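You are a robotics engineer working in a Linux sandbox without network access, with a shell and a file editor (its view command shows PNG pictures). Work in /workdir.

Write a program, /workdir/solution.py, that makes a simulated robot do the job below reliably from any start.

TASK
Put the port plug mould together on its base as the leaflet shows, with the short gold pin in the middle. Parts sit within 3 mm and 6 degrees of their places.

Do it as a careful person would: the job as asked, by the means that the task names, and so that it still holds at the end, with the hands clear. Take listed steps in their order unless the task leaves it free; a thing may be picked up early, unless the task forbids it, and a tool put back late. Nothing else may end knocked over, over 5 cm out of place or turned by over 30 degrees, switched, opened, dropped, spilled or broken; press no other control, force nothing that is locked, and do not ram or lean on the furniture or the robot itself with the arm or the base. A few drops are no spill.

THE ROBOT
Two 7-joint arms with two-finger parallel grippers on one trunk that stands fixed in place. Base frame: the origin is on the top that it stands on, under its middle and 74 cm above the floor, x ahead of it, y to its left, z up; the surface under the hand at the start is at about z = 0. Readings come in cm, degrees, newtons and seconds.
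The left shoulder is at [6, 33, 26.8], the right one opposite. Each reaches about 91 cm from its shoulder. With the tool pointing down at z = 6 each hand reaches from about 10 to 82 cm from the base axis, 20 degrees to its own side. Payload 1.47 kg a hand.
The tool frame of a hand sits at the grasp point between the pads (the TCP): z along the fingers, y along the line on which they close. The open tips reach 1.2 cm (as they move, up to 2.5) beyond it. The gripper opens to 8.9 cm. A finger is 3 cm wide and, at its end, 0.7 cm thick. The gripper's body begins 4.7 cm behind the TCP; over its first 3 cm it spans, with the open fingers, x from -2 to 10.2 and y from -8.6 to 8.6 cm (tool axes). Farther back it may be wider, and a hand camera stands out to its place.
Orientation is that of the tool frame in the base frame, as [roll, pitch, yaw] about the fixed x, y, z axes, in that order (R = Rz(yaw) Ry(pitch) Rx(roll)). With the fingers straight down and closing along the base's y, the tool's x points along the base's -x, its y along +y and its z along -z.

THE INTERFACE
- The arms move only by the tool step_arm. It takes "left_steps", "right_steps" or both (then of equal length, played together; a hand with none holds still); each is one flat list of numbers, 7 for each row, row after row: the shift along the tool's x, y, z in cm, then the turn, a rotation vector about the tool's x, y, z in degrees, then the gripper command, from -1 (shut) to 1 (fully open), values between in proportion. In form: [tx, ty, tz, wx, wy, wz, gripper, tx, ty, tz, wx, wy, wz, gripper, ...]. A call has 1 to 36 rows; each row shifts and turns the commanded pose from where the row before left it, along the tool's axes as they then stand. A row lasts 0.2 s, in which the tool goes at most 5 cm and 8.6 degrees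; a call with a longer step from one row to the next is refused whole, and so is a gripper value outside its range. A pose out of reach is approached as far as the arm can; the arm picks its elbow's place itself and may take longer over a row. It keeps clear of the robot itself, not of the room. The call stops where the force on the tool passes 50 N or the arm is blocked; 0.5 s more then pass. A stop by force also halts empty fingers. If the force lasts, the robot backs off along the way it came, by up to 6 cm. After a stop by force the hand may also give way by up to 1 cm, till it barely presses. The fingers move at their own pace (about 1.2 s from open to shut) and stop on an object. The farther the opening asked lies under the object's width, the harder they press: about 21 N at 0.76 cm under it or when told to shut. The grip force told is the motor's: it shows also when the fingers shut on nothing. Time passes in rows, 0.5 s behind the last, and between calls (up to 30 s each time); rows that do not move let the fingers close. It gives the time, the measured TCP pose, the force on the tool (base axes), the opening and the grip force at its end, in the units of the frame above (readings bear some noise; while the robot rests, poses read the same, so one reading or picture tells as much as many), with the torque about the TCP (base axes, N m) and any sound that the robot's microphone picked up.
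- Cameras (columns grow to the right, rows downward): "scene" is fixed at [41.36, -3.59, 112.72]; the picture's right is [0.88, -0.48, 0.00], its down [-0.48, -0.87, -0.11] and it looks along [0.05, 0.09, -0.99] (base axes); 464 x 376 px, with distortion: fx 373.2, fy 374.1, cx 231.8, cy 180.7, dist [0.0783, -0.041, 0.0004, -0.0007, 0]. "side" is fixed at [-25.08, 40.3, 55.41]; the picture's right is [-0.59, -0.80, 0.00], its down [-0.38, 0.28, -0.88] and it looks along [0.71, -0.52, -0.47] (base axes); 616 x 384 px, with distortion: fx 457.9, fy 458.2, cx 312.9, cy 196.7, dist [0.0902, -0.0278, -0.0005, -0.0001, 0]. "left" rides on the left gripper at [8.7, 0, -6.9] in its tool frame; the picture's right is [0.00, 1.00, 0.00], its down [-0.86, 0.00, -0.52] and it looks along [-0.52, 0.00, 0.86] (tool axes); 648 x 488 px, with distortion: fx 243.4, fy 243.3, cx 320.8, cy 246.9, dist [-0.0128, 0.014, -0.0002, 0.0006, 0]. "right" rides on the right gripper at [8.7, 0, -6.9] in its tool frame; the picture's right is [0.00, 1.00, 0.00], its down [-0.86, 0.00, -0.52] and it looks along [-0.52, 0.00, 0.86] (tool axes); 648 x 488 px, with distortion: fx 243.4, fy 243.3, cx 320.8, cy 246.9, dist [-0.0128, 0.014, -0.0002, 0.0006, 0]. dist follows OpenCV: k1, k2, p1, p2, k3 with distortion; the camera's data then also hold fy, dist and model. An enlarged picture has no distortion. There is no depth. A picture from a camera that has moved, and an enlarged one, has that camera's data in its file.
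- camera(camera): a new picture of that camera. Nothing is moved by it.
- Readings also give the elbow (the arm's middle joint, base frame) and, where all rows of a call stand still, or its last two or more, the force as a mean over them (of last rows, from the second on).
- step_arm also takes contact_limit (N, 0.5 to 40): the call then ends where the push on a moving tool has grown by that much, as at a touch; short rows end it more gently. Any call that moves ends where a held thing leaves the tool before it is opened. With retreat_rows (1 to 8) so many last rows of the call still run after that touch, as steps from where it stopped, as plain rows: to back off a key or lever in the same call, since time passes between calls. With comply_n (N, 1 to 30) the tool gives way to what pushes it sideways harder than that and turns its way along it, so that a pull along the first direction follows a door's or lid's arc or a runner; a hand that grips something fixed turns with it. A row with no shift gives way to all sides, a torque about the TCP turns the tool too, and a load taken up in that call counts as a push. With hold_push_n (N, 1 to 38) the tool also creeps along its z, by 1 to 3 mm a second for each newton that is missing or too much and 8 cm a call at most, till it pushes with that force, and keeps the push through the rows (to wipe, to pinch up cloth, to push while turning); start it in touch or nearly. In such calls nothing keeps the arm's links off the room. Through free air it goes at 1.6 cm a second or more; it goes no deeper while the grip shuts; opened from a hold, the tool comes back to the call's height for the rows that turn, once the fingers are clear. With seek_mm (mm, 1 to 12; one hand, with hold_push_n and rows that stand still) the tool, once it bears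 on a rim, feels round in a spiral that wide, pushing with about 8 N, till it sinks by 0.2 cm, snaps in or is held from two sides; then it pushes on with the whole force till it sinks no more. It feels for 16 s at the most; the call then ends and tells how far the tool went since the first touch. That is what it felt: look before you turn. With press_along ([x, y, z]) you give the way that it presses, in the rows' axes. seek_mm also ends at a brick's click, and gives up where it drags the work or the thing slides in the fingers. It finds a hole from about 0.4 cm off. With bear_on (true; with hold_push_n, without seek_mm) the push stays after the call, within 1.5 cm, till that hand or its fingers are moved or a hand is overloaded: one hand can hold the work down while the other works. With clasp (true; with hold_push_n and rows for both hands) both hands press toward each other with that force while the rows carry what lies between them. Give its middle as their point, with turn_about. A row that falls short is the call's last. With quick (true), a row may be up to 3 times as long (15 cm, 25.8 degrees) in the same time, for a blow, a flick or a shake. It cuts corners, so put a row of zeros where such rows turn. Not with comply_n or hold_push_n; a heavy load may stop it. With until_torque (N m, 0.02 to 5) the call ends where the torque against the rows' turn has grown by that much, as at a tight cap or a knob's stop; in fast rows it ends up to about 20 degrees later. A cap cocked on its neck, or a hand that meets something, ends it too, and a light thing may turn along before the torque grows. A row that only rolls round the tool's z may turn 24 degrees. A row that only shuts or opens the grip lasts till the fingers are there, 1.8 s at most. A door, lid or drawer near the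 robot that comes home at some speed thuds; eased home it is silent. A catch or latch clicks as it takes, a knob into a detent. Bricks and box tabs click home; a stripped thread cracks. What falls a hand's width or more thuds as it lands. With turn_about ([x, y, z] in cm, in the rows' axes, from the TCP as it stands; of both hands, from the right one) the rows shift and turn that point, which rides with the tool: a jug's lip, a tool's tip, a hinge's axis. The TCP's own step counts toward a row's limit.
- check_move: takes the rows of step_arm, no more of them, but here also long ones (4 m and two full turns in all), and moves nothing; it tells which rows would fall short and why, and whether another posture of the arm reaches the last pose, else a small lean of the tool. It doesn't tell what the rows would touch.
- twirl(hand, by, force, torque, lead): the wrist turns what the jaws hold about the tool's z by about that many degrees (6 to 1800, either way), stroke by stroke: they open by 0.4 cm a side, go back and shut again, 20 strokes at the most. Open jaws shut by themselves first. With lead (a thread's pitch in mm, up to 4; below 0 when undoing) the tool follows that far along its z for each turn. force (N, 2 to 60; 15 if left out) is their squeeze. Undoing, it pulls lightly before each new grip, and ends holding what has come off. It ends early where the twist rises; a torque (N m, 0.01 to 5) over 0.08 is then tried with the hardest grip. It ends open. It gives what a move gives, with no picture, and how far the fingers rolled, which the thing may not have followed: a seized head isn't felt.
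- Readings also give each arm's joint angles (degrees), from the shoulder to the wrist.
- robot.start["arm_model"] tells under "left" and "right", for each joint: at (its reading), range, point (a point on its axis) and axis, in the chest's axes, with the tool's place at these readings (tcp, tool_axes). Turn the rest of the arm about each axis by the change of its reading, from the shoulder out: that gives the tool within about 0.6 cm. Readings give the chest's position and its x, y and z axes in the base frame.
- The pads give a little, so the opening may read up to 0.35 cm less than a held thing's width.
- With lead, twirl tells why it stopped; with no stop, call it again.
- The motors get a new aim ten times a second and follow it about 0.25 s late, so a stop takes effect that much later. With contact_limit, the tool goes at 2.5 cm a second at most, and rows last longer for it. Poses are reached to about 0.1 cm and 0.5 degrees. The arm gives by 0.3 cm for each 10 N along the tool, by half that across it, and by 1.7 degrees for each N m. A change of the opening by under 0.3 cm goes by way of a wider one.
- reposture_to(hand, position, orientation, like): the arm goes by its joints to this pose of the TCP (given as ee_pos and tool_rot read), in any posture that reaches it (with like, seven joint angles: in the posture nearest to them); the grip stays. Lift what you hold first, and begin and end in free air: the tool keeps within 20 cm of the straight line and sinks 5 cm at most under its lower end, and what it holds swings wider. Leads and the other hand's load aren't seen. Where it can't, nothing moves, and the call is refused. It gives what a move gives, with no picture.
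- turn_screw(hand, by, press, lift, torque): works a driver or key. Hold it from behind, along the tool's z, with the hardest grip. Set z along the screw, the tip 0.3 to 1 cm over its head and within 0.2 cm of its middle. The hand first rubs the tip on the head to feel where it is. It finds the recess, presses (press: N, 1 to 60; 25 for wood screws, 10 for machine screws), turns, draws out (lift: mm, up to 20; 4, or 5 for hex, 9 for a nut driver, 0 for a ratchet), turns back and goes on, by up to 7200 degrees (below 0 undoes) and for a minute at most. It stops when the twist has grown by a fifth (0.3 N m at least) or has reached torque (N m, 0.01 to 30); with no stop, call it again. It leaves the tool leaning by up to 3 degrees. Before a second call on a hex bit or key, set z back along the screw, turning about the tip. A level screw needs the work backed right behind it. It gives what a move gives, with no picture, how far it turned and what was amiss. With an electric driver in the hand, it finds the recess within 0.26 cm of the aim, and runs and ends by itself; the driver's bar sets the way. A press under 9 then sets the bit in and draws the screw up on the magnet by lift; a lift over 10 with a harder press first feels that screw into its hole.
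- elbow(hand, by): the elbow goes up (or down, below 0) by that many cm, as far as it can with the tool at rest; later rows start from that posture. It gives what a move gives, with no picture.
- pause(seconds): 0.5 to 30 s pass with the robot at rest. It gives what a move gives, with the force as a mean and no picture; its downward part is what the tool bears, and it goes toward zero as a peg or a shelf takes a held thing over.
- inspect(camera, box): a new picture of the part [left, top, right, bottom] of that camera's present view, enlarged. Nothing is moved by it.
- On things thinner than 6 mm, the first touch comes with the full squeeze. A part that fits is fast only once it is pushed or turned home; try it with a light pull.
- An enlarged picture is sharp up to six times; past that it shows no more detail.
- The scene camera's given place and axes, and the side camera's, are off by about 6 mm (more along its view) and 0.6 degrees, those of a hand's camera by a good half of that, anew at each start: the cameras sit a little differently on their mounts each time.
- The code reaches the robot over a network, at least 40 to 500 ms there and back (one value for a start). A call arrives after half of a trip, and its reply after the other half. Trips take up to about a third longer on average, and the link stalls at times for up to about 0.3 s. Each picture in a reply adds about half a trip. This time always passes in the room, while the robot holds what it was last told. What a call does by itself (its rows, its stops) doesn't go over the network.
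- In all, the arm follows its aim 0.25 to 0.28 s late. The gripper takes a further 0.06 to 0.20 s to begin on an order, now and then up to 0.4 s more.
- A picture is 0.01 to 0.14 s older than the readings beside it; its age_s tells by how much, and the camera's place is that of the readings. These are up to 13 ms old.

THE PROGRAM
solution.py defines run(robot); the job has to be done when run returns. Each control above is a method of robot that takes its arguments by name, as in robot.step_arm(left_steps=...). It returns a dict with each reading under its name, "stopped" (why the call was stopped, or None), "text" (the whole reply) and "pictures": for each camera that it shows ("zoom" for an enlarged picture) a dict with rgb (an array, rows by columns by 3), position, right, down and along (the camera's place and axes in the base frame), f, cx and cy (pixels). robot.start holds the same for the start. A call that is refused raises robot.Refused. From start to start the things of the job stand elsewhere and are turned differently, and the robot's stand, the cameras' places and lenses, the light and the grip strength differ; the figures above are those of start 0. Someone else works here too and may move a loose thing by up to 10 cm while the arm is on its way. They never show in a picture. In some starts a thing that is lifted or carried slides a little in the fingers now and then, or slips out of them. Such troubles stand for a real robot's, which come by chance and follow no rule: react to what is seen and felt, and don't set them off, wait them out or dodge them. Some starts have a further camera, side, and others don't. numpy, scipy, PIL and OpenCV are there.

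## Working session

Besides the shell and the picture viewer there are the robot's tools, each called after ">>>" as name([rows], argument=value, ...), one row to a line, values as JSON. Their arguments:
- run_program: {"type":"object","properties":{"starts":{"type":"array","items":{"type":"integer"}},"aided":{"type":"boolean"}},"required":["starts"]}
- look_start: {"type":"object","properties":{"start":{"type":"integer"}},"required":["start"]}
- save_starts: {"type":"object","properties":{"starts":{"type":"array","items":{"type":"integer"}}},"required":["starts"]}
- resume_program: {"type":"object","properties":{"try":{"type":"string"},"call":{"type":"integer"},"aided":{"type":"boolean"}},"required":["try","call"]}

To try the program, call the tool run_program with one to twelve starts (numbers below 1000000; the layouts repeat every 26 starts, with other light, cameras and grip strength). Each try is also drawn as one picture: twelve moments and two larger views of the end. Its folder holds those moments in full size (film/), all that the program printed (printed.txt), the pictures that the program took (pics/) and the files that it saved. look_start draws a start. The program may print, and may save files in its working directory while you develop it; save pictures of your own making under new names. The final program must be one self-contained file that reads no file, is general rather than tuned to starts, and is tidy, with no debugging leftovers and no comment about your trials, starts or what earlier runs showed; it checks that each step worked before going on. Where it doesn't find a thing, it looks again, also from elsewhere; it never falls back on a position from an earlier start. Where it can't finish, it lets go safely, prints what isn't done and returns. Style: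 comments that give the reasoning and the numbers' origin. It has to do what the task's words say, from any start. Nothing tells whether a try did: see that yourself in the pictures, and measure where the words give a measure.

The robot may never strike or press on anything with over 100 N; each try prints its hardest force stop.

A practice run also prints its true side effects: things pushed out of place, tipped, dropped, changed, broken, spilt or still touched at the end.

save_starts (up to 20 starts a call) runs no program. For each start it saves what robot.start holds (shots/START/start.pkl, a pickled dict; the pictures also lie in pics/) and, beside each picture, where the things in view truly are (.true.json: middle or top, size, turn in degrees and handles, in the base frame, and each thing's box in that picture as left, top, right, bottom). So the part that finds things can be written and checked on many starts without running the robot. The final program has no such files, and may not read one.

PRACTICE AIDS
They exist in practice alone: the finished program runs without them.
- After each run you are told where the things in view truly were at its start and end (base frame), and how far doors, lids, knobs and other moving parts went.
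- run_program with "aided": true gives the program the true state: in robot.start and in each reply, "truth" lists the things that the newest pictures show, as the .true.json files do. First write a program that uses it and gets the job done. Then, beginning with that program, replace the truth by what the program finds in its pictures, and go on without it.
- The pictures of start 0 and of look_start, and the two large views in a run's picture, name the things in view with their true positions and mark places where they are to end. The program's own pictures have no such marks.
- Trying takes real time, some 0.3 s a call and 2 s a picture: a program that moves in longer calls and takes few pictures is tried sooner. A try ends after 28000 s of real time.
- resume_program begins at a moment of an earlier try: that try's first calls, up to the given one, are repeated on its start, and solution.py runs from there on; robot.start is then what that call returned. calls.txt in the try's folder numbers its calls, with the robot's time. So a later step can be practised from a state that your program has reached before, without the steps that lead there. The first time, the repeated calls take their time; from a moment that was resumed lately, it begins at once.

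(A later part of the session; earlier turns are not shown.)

```bash
cd /workdir; cat src/35_hunt.py src/50_rig.py
```

```text
# ---------------------------------------------------------------------------
# Finding a part that has fallen, and may rest in any way, in pictures from several sides
# ---------------------------------------------------------------------------

EDGE_WAYS = 8    # edges are told apart by their direction, in so many steps over half a turn


def evenly(points, count, weights=None):
    weights = np.cumsum(np.ones(len(points)) if weights is None else weights)
    return points[np.searchsorted(weights, (np.arange(count) + 0.5) / count * weights[-1])]


@functools.cache
def aspects(kind):
    """How a kind looks from 200 sides. Gives the sides, and for each one points about the part's middle:
    36 on its edges, the same a little along those edges, 12 within its outline and 16 just outside it.
    """
    index = np.arange(200) + 0.5
    up = 1 - index / 100
    # The golden angle spreads them evenly over the sphere.
    sides = np.column_stack([np.sqrt(1 - up ** 2) * np.cos(2.4 * index), np.sqrt(1 - up ** 2) * np.sin(2.4 * index), up])
    shape, middle = kind.shape, kind.middle
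    skin = np.random.default_rng(0).permutation(shape.skin()) - middle
    halo, points = skin * (1 + 0.45 / np.abs(skin).max(0)), []
    for eye in middle + 30 * sides:
        places, along = shape.edges(eye)
        spans = np.minimum(length(places - np.roll(places, 1, 0)), 0.5) * ~shape.hides(places, eye, -0.02)
        edges = evenly(np.hstack([places - middle, along]), 36, spans)
        clear = ~shape.hides(eye + 2 * (middle + halo - eye), eye, 0.12)
        points.append(np.vstack([edges[:, :3], edges[:, :3] + 0.1 * edges[:, 3:], evenly(skin, 12) * 0.8, evenly(halo, 16, clear)]))
    return sides.astype(np.float32), np.array(points, np.float32)


class Traces:
    """What one view shows that the known things don't account for."""

    def __init__(self, view, known):
        self.view, self.covers = view, []
        gx, gy = view.slopes()
        steepest = (gx ** 2 + gy ** 2).argmax(2)[..., None]
        gx, gy = (np.take_along_axis(slope, steepest, 2)[..., 0] for slope in (gx, gy))
        edges = cv2.Canny((10 * gx).astype(np.int16), (10 * gy).astype(np.int16), 25, 45, L2gradient=True) > 0
        ways = self._way(-gy, gx)
        accounted = np.zeros((EDGE_WAYS, *edges.shape), np.uint8)
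        for thing in known:
            _, pixels, normals = outline(thing, view, [other for other in known if other is not thing])
            along = normals[:, ::-1] * (-1, 1) * 0.25 * view.zoom_at(thing.pose[:3, 3])
            for pixel, step, way in zip(pixels, along, self._way(*along.T)):
                for near in (way - 1, way, way + 1):
                    cv2.line(accounted[near % EDGE_WAYS], *np.rint([pixel - step, pixel + step]).astype(int).tolist(), 1, 4)
            self.covers.append((thing.kind, self._cover(thing)))
        edges &= ~np.take_along_axis(accounted, ways[None], 0)[0].astype(bool)
        # For each direction, how many pixels away the nearest such edge is.
        self.gaps = np.array([cv2.distanceTransform((~(edges & (np.abs(wrapped(ways - way, EDGE_WAYS)) <= 1))).astype(np.uint8),
                                                    cv2.DIST_L2, 3) for way in range(EDGE_WAYS)])
        self.blind = view.covered()

    @staticmethod
    def _way(dx, dy):
        return np.rint(np.arctan2(dy, dx) * (EDGE_WAYS / np.pi)).astype(int) % EDGE_WAYS

    def _cover(self, thing):
        """The pixels that a thing's solids take up."""
        cover, shape = np.zeros(self.view.rgb.shape[:2], np.uint8), thing.shape
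        for corners in np.split(shape.corners(), np.cumsum([8] * len(shape.boxes) + [24] * len(shape.rods))[:-1]):
            pixels = np.clip(self.view.project(moved(thing.pose, corners))[0], -1e4, 1e4)
            cv2.fillConvexPoly(cover, cv2.convexHull(np.rint(pixels).astype(np.int32)), 1)
        return cv2.dilate(cover, np.ones((3, 3), np.uint8)) > 0

    def patches(self, kind):
        """How much each pixel speaks for a part of this kind if it is within its outline, and against it if just outside.

        It has to have the kind's colours, and says less where a known thing may be the cause.
        """
        patches = np.array([[name in kind.colours] * 2 for name in COLOURS], np.float32)[self.view.colours()]
        for other, cover in self.covers:
            if set(other.colours) & set(kind.colours) or {other.colours[0], kind.colours[0]} <= set(METAL):
                patches[cover] = np.minimum(patches[cover], (0.5, 0.1))
        patches[self.blind] = 0.3, 0.1
        return patches

    def rate(self, kind, patches, turns, middles, slack):
        """How well the view agrees with each pose, up to 2: for edges within the slack (cm), and for a patch of colour."""
        view, (sides, points) = self.view, aspects(kind)
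        points = points[(np.einsum("nij,ni->nj", turns, view.eye - middles).astype(np.float32) @ sides.T).argmax(1)]
        axes = view.pose[:3, :3]
        local = points @ (axes.T @ turns).transpose(0, 2, 1).astype(np.float32) + ((middles - view.eye) @ axes).astype(np.float32)[:, None]
        zooms = view.f / np.maximum(local[..., 2], 1)
        x, y = (local[..., i] * zooms + np.float32(view.centre[i]) for i in (0, 1))
        ways = self._way(x[:, 36:72] - x[:, :36], y[:, 36:72] - y[:, :36])
        inside = (x > 0) & (y > 0) & (x < view.size[0] - 1) & (y < view.size[1] - 1)
        x, y = (x * inside + 0.5).astype(int), (y * inside + 0.5).astype(int)
        near = np.maximum(1 - self.gaps[ways, y[:, :36], x[:, :36]] / (slack * zooms[:, :36]), 0)
        near = np.where(inside[:, :36] & ~self.blind[y[:, :36], x[:, :36]], near, 0.3)
        colour = np.where(inside[:, 72:, None], patches[y[:, 72:], x[:, 72:]], (0.3, 0.1))
        return near.mean(1) + colour[:, :12, 0].mean(1) - colour[:, 12:, 1].mean(1)


def hunt(kind, traces, floors, chance):
    """The few poses of a part that agree best with the traces, with their ratings. floors are points that it may rest on."""
    patches = [trace.patches(kind) for trace in traces]

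    def rate(turns, middles, slack):
        return np.mean([trace.rate(kind, patch, turns, middles, slack) for trace, patch in zip(traces, patches)], 0)

    def jolted(turns, radians):
        return Rotation.from_rotvec(chance.normal(size=(len(turns), 3)) * radians).as_matrix() @ turns

    # Random guesses first: in one of the ways that it can rest, and every other one leaning on something.
    size, guesses = kind.size, []
    for _ in range(12):
        rests = np.array(kind.rests)[chance.integers(len(kind.rests), size=3000)]
        leaning = chance.integers(2, size=(3000, 1))
        turns = jolted(Rotation.from_euler("z", chance.uniform(0, 7, (3000, 1))).as_matrix() @ rests[:, :3, :3], 0.25 * leaning)
        middles = floors[chance.integers(len(floors), size=3000)]
        middles[:, 2] -= (turns[:, 2] @ (kind.shape.corners() - kind.middle).T).min(1)
        rating = rate(turns, middles, 0.4 + 0.1 * size)
        guesses += [(turns[i], middles[i]) for i in np.argsort(-rating)[:16]]
    # Then each of the best is bettered by trial, in ever smaller steps, while the poorer ones drop out.
    turns, middles = map(np.array, zip(*guesses))
    for scale in 0.8 ** np.arange(14):
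        count, step = len(turns), (0.2 + 0.08 * size) * scale
        moves = np.tile(np.linspace(0, 1.4, 16), count)[:, None]
        turns = jolted(np.repeat(turns, 16, 0), 1.5 * step / size * moves)
        middles = np.repeat(middles, 16, 0) + chance.normal(size=(16 * count, 3)) * step * moves
        rating = rate(turns, middles, 0.15 + step).reshape(count, 16)
        kept = np.argsort(-rating.max(1))[:max(int(0.85 * count), 30)]
        best = 16 * kept + rating[kept].argmax(1)
        turns, middles, rating = turns[best], middles[best], rating.ravel()[best]
    found = []
    for turned, middle, rated in zip(turns, middles, rating):
        pose = frame(turned, middle) @ shift(*-kind.middle)
        if len(found) < 4 and all(length((pose - other)[:3, 3]) > 0.5 or pose[:3, 2] @ other[:3, 2] < 0.95 for other, _ in found):
            found.append((pose, rated))
    return found


def floors_among(known, places, reach):
    """The level places, on the table and raised to the tops of the known things within reach of them."""
    floors = [places]
    for thing in known:
        for top in (BASE_TOP, PILLAR_TOP) if thing.kind is BASE else (thing.heights().max(),):
            floors.append(places[thing.distance(places + (0, 0, top)) < reach] + (0, 0, top))
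    return np.vstack(floors)


def best_guess(kind, views, known, point, reach, chance):
    """The likeliest part of this kind within reach of the point, and its merit: true ones have 1.2 to 2, false ones less."""
    traces, guesses = [Traces(view, known) for view in views], []
    places = point * (1, 1, 0) + grid(spaced(-reach, reach, 0.3), spaced(-reach, reach, 0.3), [0])
    for rough, _ in hunt(kind, traces, floors_among(known, places, 0.9 * kind.radius), chance):
        middle = moved(rough, kind.middle)
        # A part looks much the same end for end, so both ways are fitted.
        for pose in (rough, rough @ shift(z=kind.height) @ turn("x", 180)):
            found = fit(Thing(kind.shape, pose), views, freedom(0.3, 0.3, 5, 5), known, about=shift(*middle))
            part = Part(kind, kind.squared(found.pose))
            part.foot = max(part.heights().min(), 0)
            guesses.append((found.share, part))
            # Most parts rest squarely on something, so such a pose counts for more.
            rest = kind.rests[part.rest]
            pose = flat(*part.middle[:2], yaw_of(part.pose @ inverse(rest))) @ rest
            foot = part.middle[2] - moved(rest, kind.middle)[2]
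            for floor in floors_among(known, part.middle[None] * (1, 1, 0), 0.2)[:, 2]:
                if part.slant < 20 and abs(floor - foot) < 0.5:
                    found = fit(Thing(kind.shape, shift(z=floor) @ pose), views, freedom(xy=0.3, yaw=5), known, about=shift(*middle))
                    guesses.append((found.share + 0.15, Part(kind, found.pose, floor)))
    turns, middles = np.array([part.pose[:3, :3] for _, part in guesses]), np.array([part.middle for _, part in guesses])
    ratings = np.mean([trace.rate(kind, trace.patches(kind), turns, middles, 0.25) for trace in traces], 0)
    taken = [thing.middle for thing in known if thing.kind is kind]
    merits = [(share + rating / 2) * all(length(part.middle - other) > 0.7 for other in taken)
              for (share, part), rating in zip(guesses, ratings)]
    return guesses[np.argmax(merits)][1], max(merits)


# ---------------------------------------------------------------------------
# The robot's controls, in terms of poses
# ---------------------------------------------------------------------------

class Setback(Exception):
    """A step didn't work out; the job takes a fresh look and tries it again."""


class Stuck(Exception):
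    """There is nothing more to try."""


class Rig:
    def __init__(self, robot):
        self.robot, self.now = robot, robot.start
        self.chains = {hand: Chain(robot.start, hand) for hand in HANDS}
        self.aims = {hand: self.tool(hand) for hand in HANDS}
        self.samples = dict.fromkeys(HANDS, 1)    # how many readings the aim is known from
        self.rested = robot.start    # the last reply that came from a pause
        self.openings = dict.fromkeys(HANDS, FULL_OPENING)
        self.screens = [Thing(MAST)]    # fixed things that stand in the cameras' way
        self.mounts = {camera: np.eye(4) for camera in robot.start["pictures"]}
        self.first = {camera: View(picture, np.eye(4), self._blockers(camera))
                      for camera, picture in robot.start["pictures"].items()}
        self.lenses = {hand: inverse(self.tool(hand)) @ self.first[hand].told for hand in HANDS}

    def tool(self, hand):
        return frame(Rotation.from_euler("xyz", self.now[hand + "_tool_rot"], degrees=True).as_matrix(),
                     self.now[hand + "_ee_pos"])

    def posture(self, hand):
        return np.array(self.now[hand + "_joint angles"], float)

    def width(self, hand):
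        return float(np.clip(self.now[hand + "_gripper_width"], 0, FULL_OPENING))

    def body(self, hand, shape=gripper):
        """The arm and its hand as things."""
        chain = self.chains[hand]
        balls = np.column_stack([chain.balls(self.posture(hand)[None])[0], chain.radii])
        return [Thing(Shape(balls=balls)), Thing(shape(self.width(hand)), self.tool(hand))]

    def _blockers(self, camera):
        return self.screens + [thing for hand in HANDS
                               for thing in self.body(hand, fingers_and_nose if hand == camera else gripper)]

    def look(self, camera, points=None):
        """A new picture: the whole view, or one enlarged round these points (None if they are out of sight)."""
        first = self.first[camera]
        if self.now is not self.rested:
            self.rest()
        # A picture's own data put a hand's camera up to 1.5 mm from where the readings do. The arm is
        # commanded by the readings, so those are what count.
        told = self.tool(camera) @ self.lenses[camera] if camera in HANDS else first.told
        if points is None:
            picture = self.robot.camera(camera=camera)["pictures"][camera]
        else:
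            local = moved(inverse(told @ self.mounts[camera]), points)
            pixels = first.f * local[:, :2] / np.maximum(local[:, 2:], 1) + first.centre
            if not ((local[:, 2] > 1) & (pixels > 0).all(1) & (pixels < first.size).all(1)).any():
                return None
            low, high = np.clip([pixels.min(0), pixels.max(0)], 0, first.size)
            # Pictures are sharp up to six times.
            size = first.size * np.clip(((high - low + 12) / first.size).max(), 1 / 6, 0.98)
            corner = np.clip((low + high - size) / 2, 0, first.size - size)
            box = [int(n) for n in (*corner, *(corner + size))]
            picture = self.robot.inspect(camera=camera, box=box)["pictures"]["zoom"]
        return View(picture, self.mounts[camera], self._blockers(camera), first.wood[:2], told)

    def look_at(self, camera, *things, border=1.0):
        corners = np.vstack([moved(thing.pose, thing.shape.corners()) for thing in things])
        return self.look(camera, (corners[:, None] + grid([-border, border], [-border, border], [0])).reshape(-1, 3))

    def rest(self):
        """Lets the arm settle, and takes new readings."""
        self.now = self.rested = self.robot.pause(seconds=0.5)

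    def felt(self, hand):
        """The force on the resting hand, as a mean over half a second."""
        self.rest()
        return np.array(self.now[hand + "_force"], float)

    def rows(self, hand, poses, **options):
        """Takes the aim through these poses, one to a row. Gives why the arm stopped, or None."""
        command = 2 * self.openings[hand] / FULL_OPENING - 1
        for at in range(0, len(poses), 36):
            way, numbers = [self.aims[hand], *poses[at:at + 36]], []
            for before, after in zip(way, way[1:]):
                step = inverse(before) @ after
                numbers += [*step[:3, 3], *twist(step), command]
            self.now = self.robot.step_arm(**{hand + "_steps": [float(n) for n in numbers]}, **options)
            tool, stop = self.tool(hand), self.now["stopped"]
            short = length(way[-1][:3, 3] - tool[:3, 3]) > 0.6
            if "on the row's line" in self.now["text"]:
                # After a touch the aim stays on the way, as far along as the tool got.
                fine = [a + (b - a) * share for a, b in zip(way, way[1:]) for share in np.linspace(0, 1, 21)]
                nearest = min(fine, key=lambda pose: length(pose[:3, 3] - tool[:3, 3]))
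                self.aims[hand] = frame(Rotation.from_matrix(nearest[:3, :3]).as_matrix(), nearest[:3, 3])
            elif stop or short or set(options) - {"contact_limit"}:
                self.aims[hand], self.samples[hand] = tool, 0
            else:
                self.aims[hand] = way[-1]
            if stop or short:
                return stop or "the hand fell short"
        return None

    def line(self, hand, goal, pace=2.5, **options):
        """Moves straight to the goal, at about pace cm a row; a fast move sets off and ends gently."""
        start = self.aims[hand]
        way = np.append(goal[:3, 3] - start[:3, 3], np.radians(twist(goal @ inverse(start))))
        count = math.ceil(max(length(way[:3]) / pace, math.degrees(length(way[3:])) / 6, 1))
        steps = [0.3, 0.6] + [1] * (count - 1) + [0.6, 0.3] if count > 1 and pace > 1 else [1] * count
        shares = np.cumsum(steps) / np.sum(steps)
        return self.rows(hand, [nudged(start, way * share, start[:3, 3]) for share in shares], **options)

    def sample(self, hand):
        """Learns from the free hand's pose where its aim is.

        The joints go in steps, which put the hand some 0.5 mm off its aim at random; so one reading counts only in part.
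        """
        self.samples[hand] = min(self.samples[hand] + 1, 5)
        tool, aim = self.tool(hand), self.aims[hand]
        error = np.append((tool - aim)[:3, 3], np.radians(twist(tool @ inverse(aim))))
        self.aims[hand] = nudged(aim, error / self.samples[hand], aim[:3, 3])

    def open(self, hand, opening):
        """Opens or shuts the fingers; a row that does only that lasts till they are there."""
        self.openings[hand] = min(opening, FULL_OPENING)
        self.rows(hand, [self.aims[hand]])

    def swing(self, hand, goal, pieces=1):
        """A straight joint move, cut into pieces that reposture_to takes as they are. Gives why it stopped, or None."""
        chain, start = self.chains[hand], self.posture(hand)
        for count in range(pieces, 9):
            places = chain.tools(np.linspace(start, goal, 8 * count + 1))[:, :3, 3]
            arcs = [places[8 * i:8 * i + 9] for i in range(count)]
            # It picks another way if the tool would stray 20 cm from the line or sink 5 cm under its lower end.
            if all(length(arc - np.linspace(arc[0], arc[-1], 9)).max() < 12
                   and arc[:, 2].min() > arc[::8, 2].min() - 3 for arc in arcs):
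                break
        for posture in np.linspace(start, goal, count + 1)[1:]:
            tool = chain.tools(posture[None])[0]
            try:
                self.now = self.robot.reposture_to(
                    hand=hand, position=tool[:3, 3].tolist(), like=posture.tolist(),
                    orientation=Rotation.from_matrix(tool[:3, :3]).as_euler("xyz", degrees=True).tolist())
            except self.robot.Refused as refusal:
                if pieces == 1:
                    return self.swing(hand, goal, min(3 * count, 8))
                chain.refuse(posture)
                return str(refusal)
            if self.now["stopped"]:
                self.aims[hand], self.samples[hand] = self.tool(hand), 0
                return self.now["stopped"]
            self.aims[hand], self.samples[hand] = tool, 3
        return None
```

```bash
cd /workdir; cat src/40_plan.py
```

```text
# ---------------------------------------------------------------------------
# Planning: ways for one arm that keep clear of the room, the robot and the parts
# ---------------------------------------------------------------------------

DOWN = turn("y", 180)
CARRY_HEIGHT = 14.5     # loads and finger tips travel 3 cm over the pillars
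TIP_CLEARANCE = 0.18    # between the finger tips and what a part rests on: the arm's error in height
FALL = 0.4              # how far over the table a squat part may be let go
BENT = 33               # degrees of the fourth joint; at 23 the arm is straight and can't be steered


class Space:
    """What one arm must keep clear of. Its gaps are what is left over the margins, in cm."""

    def __init__(self, chain, table, room, other_arm, things):
        self.chain, self.to_table = chain, inverse(table)
        self.room, self.other_arm = room, other_arm
        self.mould = Thing(Shape([(-10, 10, -5, 5, 0, 13)]), table)
        self.tall = [thing for thing in things if moved(thing.pose, thing.shape.corners())[:, 2].max() > 5]
        self.loose = np.vstack([moved(thing.pose, thing.shape.skin()) for thing in things])
        # The margins stand for what is not known of the places: of the mast, the leaflet and the other arm.
        balls = [np.insert(moved(thing.pose, thing.shape.skin()), 3, 0.5 if thing.shape is MAST else 1.2, axis=1)
                 for thing in room]
        balls += [MAST.balls + (0, 0, 0, 1.2), other_arm[0].shape.balls + (0, 0, 0, 3)]
        balls.append(np.insert(moved(other_arm[1].pose, other_arm[1].shape.corners()), 3, 5, axis=1))
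        self.balls = np.vstack(balls)

    def _walls(self, points):
        local = moved(self.to_table, points)
        return np.minimum(TABLE_HIGH[1] - local[..., 1], local[..., 0] - TABLE_LOW[0])

    def arm_gaps(self, postures, hand):
        link, radii = self.chain.link_of, self.chain.radii
        centres = self.chain.balls(postures)
        moving = centres[:, link >= 2]
        gaps = [self._walls(moving) - 1.5, moving[..., 2] - 6, self.mould.distance(moving) - 1.5]
        gaps += [thing.distance(moving) - 1.5 for thing in self.room + self.tall]
        gaps += [thing.distance(moving) - 3 for thing in self.other_arm]
        gaps = (np.min(gaps, 0) - radii[link >= 2]).min(1)
        # The wrist and the hand against the same arm's foot and shoulder.
        near, far = link <= 2, link >= 5
        apart = length(centres[:, near, None] - centres[:, None, far]) - radii[near, None] - radii[far]
        tools = self.chain.tools(postures)
        to_hand = hand.distance((centres[:, link <= 3] - tools[:, None, :3, 3]) @ tools[:, :3, :3]) - radii[link <= 3]
        return np.min([gaps, apart.min((1, 2)) - 1, to_hand.min(1) - 1.5], 0)

    def hand_gaps(self, tools, hand, margin):
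        """The margin is the one to keep from the parts. Gaps over 2 cm all read 2."""
        corners = hand.corners()
        placed = corners @ tools[:, :3, :3].transpose(0, 2, 1) + tools[:, None, :3, 3]
        gaps = np.minimum(self._walls(placed).min(1) - 1.5, 2)
        # The tips may come close to the table, so it only counts once they would touch.
        gaps[placed[..., 2].min(1) < 0.1] = -1
        balls = np.vstack([self.balls, np.insert(self.loose, 3, margin, axis=1)])
        reach = balls[:, 3:] + 2
        within = ((balls[:, :3] > placed.min((0, 1)) - reach) & (balls[:, :3] < placed.max((0, 1)) + reach)).all(1)
        balls, reach = balls[within], reach[within]
        for i, tool in enumerate(tools):
            local = (balls[:, :3] - tool[:3, 3]) @ tool[:3, :3]
            close = ((local > corners.min(0) - reach) & (local < corners.max(0) + reach)).all(1)
            if close.any():
                gaps[i] = min(gaps[i], (hand.distance(local[close]) - balls[close, 3]).min())
        return gaps

    def allowed(self, postures):
        """Which postures are well away from those that the controller has turned down."""
        return (np.abs(postures[:, None] - self.chain.refused).max(2) > 6).all(1)

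    def route(self, start, goal, hand, chance):
        """Postures to pass, with straight joint moves between them; None if there is no way."""
        ends = np.array([start, goal])
        # An end that is already inside a margin only asks that the way gets no worse than that.
        arm_floor = min(0, self.arm_gaps(ends, hand).min() - 0.2)
        hand_floor = min(0, self.hand_gaps(self.chain.tools(ends), hand, 2).min() - 0.2)
        lowest = min(CARRY_HEIGHT - 1, self._lowest(ends, hand).min() - 0.5)

        def free(postures):
            good = (self._lowest(postures, hand) > lowest) & (self.arm_gaps(postures, hand) > arm_floor)
            good &= self.allowed(postures) & (postures[:, 3] > BENT) | (np.abs(postures - start).max(1) < 12)
            if good.any():
                good[good] = self.hand_gaps(self.chain.tools(postures[good]), hand, 2) > hand_floor
            return good

        def advance(a, b):
            """How far a straight move from a gets toward b."""
            way = np.linspace(a, b, 3 + int(np.abs((b - a) * JOINT_SWEEP).sum() / 3))
            for at in range(1, len(way), 12):
                good = free(way[at:at + 12])
                if not good.all():
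                    return way[max(at + good.argmin() - 2, 0)], False
            return b, True

        def shortened(way):
            """The way without its start, and without every posture that it can do without."""
            kept, at = [], 0
            while at < len(way) - 1:
                at = next(i for i in range(len(way) - 1, at, -1) if i == at + 1 or advance(way[at], way[i])[1])
                kept.append(way[at])
            return kept

        # Mostly the straight way does, or one with the upper arm raised a little at its ends.
        for lift in np.outer((0, 5, 12, 22), (0, -1, 0, 0, 0, 0, 0)):
            way = [start, start + lift, goal + lift, goal]
            if all(advance(a, b)[1] for a, b in zip(way, way[1:])):
                return shortened(way)
        # Else a tree grows from each end, by turns toward a random posture and toward the other, till they meet.
        trees, low, high = ([[start]], [[goal]]), self.chain.range[:, 0] + 12, self.chain.range[:, 1] - 12
        mine = [start]
        for count in range(300):
            other = min(trees[1 - count % 2], key=lambda way: length((way[-1] - mine[-1]) * JOINT_SWEEP))
            end, met = advance(other[-1], mine[-1])
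            if met:
                return shortened(other + mine[::-1] if count % 2 else mine + other[::-1])
            trees[1 - count % 2].append(other + [end])
            spread = chance.normal(size=7) * JOINT_SPREAD * chance.uniform(0.3, 1 + count / 100)
            via = np.clip(start + chance.random() * (goal - start) + spread, low, high)
            near = min(trees[1 - count % 2], key=lambda way: length((way[-1] - via) * JOINT_SWEEP))
            mine = near + [advance(near[-1], via)[0]]
            trees[1 - count % 2].append(mine)
        return None

    def _lowest(self, postures, hand):
        tools = self.chain.tools(postures)
        return (tools[:, 2, :3] @ hand.corners().T).min(1) + tools[:, 2, 3]

    def postures(self, tools, hand, now, chance=None):
        """Postures that reach the tool poses, as (cost, which pose, posture), the best first.

        They are plain elbow-up ones; with chance, any that random guesses lead to.
        """
        if not len(tools):
            return []
        if chance is None:
            which = np.tile(np.arange(len(tools)), 7)
            guesses = self.chain.guesses(tools[which], np.repeat((0, 20, -20, 45, -45, 75, -75), len(tools)))
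        else:
            which = np.arange(400) % len(tools)
            guesses = self.chain.guesses(tools[which], 0) + chance.normal(size=(400, 7)) * (35, 25, 50, 20, 80, 40, 60)
        found, good = self.chain.solve(tools[which], guesses, swivel=chance is not None)
        # The wrist is straight at 0 of its sixth joint.
        good &= self.allowed(found) & (found[:, 3] > BENT + 3) & (np.abs(found[:, 5]) > 12) & (np.abs(found[:, ::2]).max(1) < 155)
        if not good.any():
            return []
        found, which = found[good], which[good]
        gaps = self.arm_gaps(found, hand)
        costs = (np.abs(found[:, 2]) / 40 + np.abs(found[:, 4]) / 120 + np.maximum(np.abs(found[:, 6]) - 100, 0) / 25
                 + np.maximum(55 - found[:, 3], 0) / 10 + np.maximum(found[:, 3] - 155, 0) / 10
                 + np.maximum(3 - gaps, 0) + np.abs((found - now) * JOINT_SWEEP).sum(1) / 150)
        return [(costs[i], which[i], found[i]) for i in np.argsort(costs) if gaps[i] > 0]

    def follow(self, posture, tools, hand):
        """The posture after the tool has passed these poses, or None if the arm can't or would touch."""
        way = [posture]
        for tool in tools:
            found, good = self.chain.solve(tool[None], [way[-1]])
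            if not good[0] or found[0, 3] < BENT:
                return None
            way.append(found[0])
        way = np.array(way)
        return way[-1] if self.arm_gaps(way, hand).min() > 0 and self.allowed(way).all() else None


# Roughly how far each joint swings the hand, in cm for a degree; and how widely to try it for a way round.
JOINT_SWEEP = np.array([1.0, 1.0, 0.7, 0.8, 0.4, 0.4, 0.2])
JOINT_SPREAD = np.array([20, 20, 25, 25, 20, 20, 30])


class Hold:
    """A part's pose in the tool frame, and its width between the pads."""

    def __init__(self, kind, pose, width):
        self.kind, self.pose, self.width = kind, pose, width

    def tool(self, pose):
        """Where the tool is when the part is at that pose."""
        return pose @ inverse(self.pose)

    def laden(self, hand):
        """The hand's shape with a box round the part."""
        corners = moved(self.pose, self.kind.shape.corners())
        return Shape(np.vstack([hand.boxes, [np.column_stack([corners.min(0), corners.max(0)])]]))


def pad_points(tool, width):
    return moved(tool, grid(spaced(-1.6, 1.6, 0.1), [0], finger_tips(width) - spaced(0, 4, 0.1)))


def standing_hold(kind, tilt, width, yaw):
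    """A hold on a standing part, evenly about its middle. The hand leans by tilt, its camera upward."""
    tool = turn("z", yaw) @ DOWN @ turn("y", tilt)
    pad = pad_points(tool, width)
    # A leaning pad touches with a corner only, so it goes deeper where the part allows.
    deepest = max(kind.height - kind.bite - abs(tilt) / 45 * (kind is not INSERT), TIP_CLEARANCE)
    rise = deepest - pad[:, 2].min()
    touching = pad[pad[:, 2] + rise <= kind.height]
    return Hold(kind, inverse(shift(*-touching[:, :2].mean(0), rise) @ tool), width)


def corner_hold(kind, tilt):
    """A hold with the pads' upper corners, which keeps the hand farthest from what stands behind the part."""
    tool = DOWN @ turn("y", tilt)
    # The pads' ends cross the part's axis at this height, 0.6 cm or more from their corners.
    crossing = kind.height - kind.bite * math.cos(math.radians(tilt)) ** 2
    along = min(2.6, (crossing - TIP_CLEARANCE) / math.sin(math.radians(abs(tilt))))
    point = moved(tool, (math.copysign(along - 1.6, tilt), 0, finger_tips(kind.width)))
    return Hold(kind, inverse(shift(*-point) @ shift(z=crossing) @ tool), kind.width)


def pressing_hold(kind, tilt):
    """The finger tips set on a flat part's top, 3.2 cm apart: that suits the ring as well as the plates."""
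    tool = DOWN @ turn("y", tilt)
    point = moved(tool, (-1.6 * np.sign(tilt), 0, finger_tips(3.2)))
    spot = Kind("spot", Shape(rods=[(0, 0, 0.1, 0, kind.height)]), ())
    return Hold(spot, inverse(shift(*-point) @ shift(z=kind.height) @ tool), 3.2)


def holds(kind):
    """The ways to hold a standing part, in groups from the surest to the least sure."""
    # The spacer block is also narrow enough along the mould's long way.
    ways = [(kind.width, 0)] + [(2.6, 90), (2.6, 270)] * (kind is SPACER)
    groups = [[standing_hold(kind, tilt, *way) for tilt in tilts for way in ways]
              for tilts in ((0,), (15, -15), (30, -30), (45,), (60,))]
    return groups + [[corner_hold(kind, tilt) for tilt in (-22, -32, 37)]] * kind.round


def profile(kind, axis):
    """A part as pads see it that close along one of its axes: points halfway between them, its width at each,
    and whether a pad can bear there. A round part offers only the line along its side, or the middle of its end.
    """
    rods, extent = kind.shape.rods, np.ptp(kind.shape.corners(), axis=0)
    if kind.round and axis == 1:
        points = grid(np.linspace(-1, 1, 11) * kind.radius, [0], spaced(0, extent[2], 0.05))
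        radii = (rods[:, 2] * (rods[:, 3] <= points[:, 2:]) * (points[:, 2:] <= rods[:, 4])).max(1)
        return points, 2 * np.sqrt(np.maximum(radii ** 2 - points[:, 0] ** 2, 0)), points[:, 0] == 0
    half = np.where(np.arange(3) == axis, 0, 0.2 if kind.round else extent / 2)
    points = kind.middle + grid(*[spaced(-size, size, 0.2) for size in half])
    return points, np.full(len(points), kind.height if axis == 2 else extent[axis]), np.full(len(points), True)


def pinches(kind, start, end, across, tilt, step, lifts):
    """Holds in which a part can be taken from one rest and set down in another, each with its merit.

    The pads close along across, one of the part's axes, and the hand leans by tilt at the start. The holds are
    step apart along the pads, whose tips stay higher by one of the lifts than the table would allow at the end.
    """
    points, widths, bearing = profile(kind, int(np.abs(across).argmax()))
    down = across * (across @ start[2, :3]) - start[2, :3]
    down /= length(down)
    tool = frame(np.column_stack([cross(across, down), across, down]), kind.middle) @ turn("y", tilt)
    if widths.max() > FULL_OPENING - 1 or lean_of(end @ tool) < 180 - 72:
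        return
    x, _, z = moved(inverse(tool), points).T
    hand = gripper(widths.max() + 1).corners() - (0, 0, finger_tips(widths.max() + 1))
    for along, lift in itertools.product(spaced(-4.8, 4.8, step), lifts):
        # The tips go as deep as the table allows in both rests, while the part stays 1.5 cm from the palm.
        deep = min(z[np.abs(x - along) < 3].min(initial=9) + 5.5,
                   *[(moved(rest @ tool @ shift(along), hand)[:, 2].min() - TIP_CLEARANCE - rise) / -(rest @ tool)[2, 2]
                     for rest, rise in ((start, max(lift, 0)), (end, lift))])
        outside = np.max([np.abs(x - along) - 1.6, z - deep, deep - 4 - z], 0)
        # The pads meet the widest piece that they cover or nearly cover, and give by 1 mm each.
        touching = bearing & (outside < 0) & (widths > widths[outside < 0.12].max(initial=0) - 0.2)
        if touching.sum() > 5 and outside[touching].min() < -0.15:
            span, width = math.hypot(np.ptp(x[touching]), np.ptp(z[touching])), widths[touching].max()
            # Held far from its middle, a heavy part would swing.
            merit = min(span, 1.5) - abs(lift) / 2 - 0.02 * (1 + kind.radius) * math.hypot(x[touching].mean(), z[touching].mean())
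            yield merit, Hold(kind, inverse(tool @ shift(along, 0, deep - finger_tips(width))), width)


def level_axes(kind, *rests):
    """The part's axes along which pads can close, and are about level, in all these rests."""
    return [sign * axis for axis in np.eye(3)[[1, 0, 2]] for sign in (1, -1)
            if max(abs(axis @ rest[2, :3]) for rest in rests) < 0.3 and not (kind.round and axis[0])]


@functools.cache
def turning_holds(kind, rest):
    """The rest that is a quarter turn nearer to standing, and the holds that lead there, the handiest first."""
    start = kind.rests[rest]
    # A squat part may be let go a little over the table, which lets the pads take more of it.
    lifts = (0, -FALL) if kind.round and kind.height < 3 else (0,)
    # A plate that stands on end leaves room for the hand only if that leans well away from it.
    tilts = (45, -45, 50, -40) if kind.radius > 4 else (60, -30, 66, -36, 50, -22)
    for index, end in enumerate(kind.rests):
        found = [max(pinches(kind, start, end, across, tilt, 0.1, lifts), key=lambda pair: pair[0], default=None)
                 for tilt in tilts for across in level_axes(kind, start, end) if abs(start[2, :3] @ end[2, :3]) < 0.5]
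        if any(found):
            return index, [pair[1] for pair in found if pair]
    return rest, []


@functools.cache
def rescue_holds(kind, rest):
    """Many holds for taking a part out of a tight place and setting it down as it is, the firmest first."""
    rest = kind.rests[rest]
    found = [(merit - abs(tilt) / 150, hold) for tilt in (0, 15, -15, 30, -30, 45, 58, 70) for across in level_axes(kind, rest)
             for merit, hold in pinches(kind, rest, rest, across, tilt, 0.6, (0, 0.3, 0.9))]
    return [hold for _, hold in sorted(found, key=lambda pair: -pair[0])]


class Visit:
    """A checked way for a hand to a part's pose: to the posture, straight to the knee, then down.

    high and knee are shifts from where the way ends; at the knee the finger tips are just over the part.
    """

    def __init__(self, cost, hand, pose, hold, opening, posture, high, knee):
        self.cost, self.hand, self.pose, self.hold, self.opening = cost, hand, pose, hold, opening
        self.posture, self.high, self.knee = posture, high, knee


def best_visit(space, hand, now, poses, hold, margin=0.25, plays=(0.75, 0.45), chance=None, plumb=False):
    """The best of the part's poses at which this hand can take it up or set it down, or None.

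    plays are the gaps to try between each open pad and the part.
    """
    best = None
    poses, tools = np.array(poses), np.array([hold.tool(pose) for pose in poses])
    within = length(tools[:, :3, 3] - WRIST * tools[:, :3, 2] - space.chain.shoulder) < WRIST_REACH
    if not within.any():
        return None
    poses, tools = poses[within], tools[within]
    shut = space.hand_gaps(tools, gripper(hold.width), margin)
    for play in plays:
        opening = min(hold.width + 2 * play, FULL_OPENING)
        shape = gripper(opening)
        gaps = np.minimum(shut, space.hand_gaps(tools, shape, margin))
        free = np.flatnonzero(gaps > 0)
        options = [(cost + 2 * max(1 - gaps[free[i]], 0) + 4 * (plays[0] - play), free[i], posture)
                   for cost, i, posture in space.postures(tools[free], shape, now, chance)]
        for cost, i, posture in sorted(options, key=lambda option: option[0])[:20]:
            if best and cost > best.cost:
                break
            for knee, high in ways_up(tools[i], hold, space.mould.pose[:2, 3])[:1 if plumb else None]:
                line = np.array([shift(*offset) @ tools[i] for offset in (knee / 2, *np.linspace(knee, high, 13))])
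                # Straight up, a part stays within its own outline; on a slant it needs checking.
                swept = hold.laden(shape) if (high - knee)[:2].any() else shape
                # Nor may the hand graze the part itself, as it could a tall one.
                own = moved(hold.pose, hold.kind.shape.skin()) - (spaced(0, 1, 0.25)[:, None, None] * knee) @ tools[i][:3, :3]
                if hold.kind.size > 5 and lean_of(poses[i]) > 45 and shape.distance(own).min() < 0.1:
                    break
                top = space.follow(posture, line[1::4], shape)
                if top is not None and space.hand_gaps(line, swept, margin).min() > 0:
                    best = Visit(cost, hand, poses[i], hold, opening, top, high, knee)
                    break
    return best


def ways_up(tool, hold, middle):
    """Knees and ends of ways up to carrying height: plumb, or slanting toward the table's middle or the wrist."""
    heights = moved(tool @ hold.pose, hold.kind.shape.corners())[:, 2]
    tips = moved(tool, gripper(hold.width).corners())[:, 2].min()
    # Pads that lean sideways must leave the part along their own faces.
    up = (0, 0, 1) - tool[:3, 1] * tool[2, 1] * (abs(tool[2, 1]) > 0.12)
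    knee = up / up[2] * (heights.max() + 1 - tips)
    rise = max(CARRY_HEIGHT - min(tips, heights.min()), knee[2] + 2, 5)
    inward, back = middle - tool[:2, 3], -tool[:2, 2]
    slants = [np.zeros(2)]
    if length(back) > 0.1:
        slants += [back * 0.6, back * 1.3]
    if length(inward) > 20:
        slants += [turn("z", aside)[:2, :2] @ inward / length(inward) * share
                   for aside, share in ((0, 0.3), (0, 0.8), (0, 1.6), (35, 1.2), (-35, 1.2))]
    return [(knee, np.append(knee[:2] + slant * (rise - knee[2]), rise)) for slant in slants]
```

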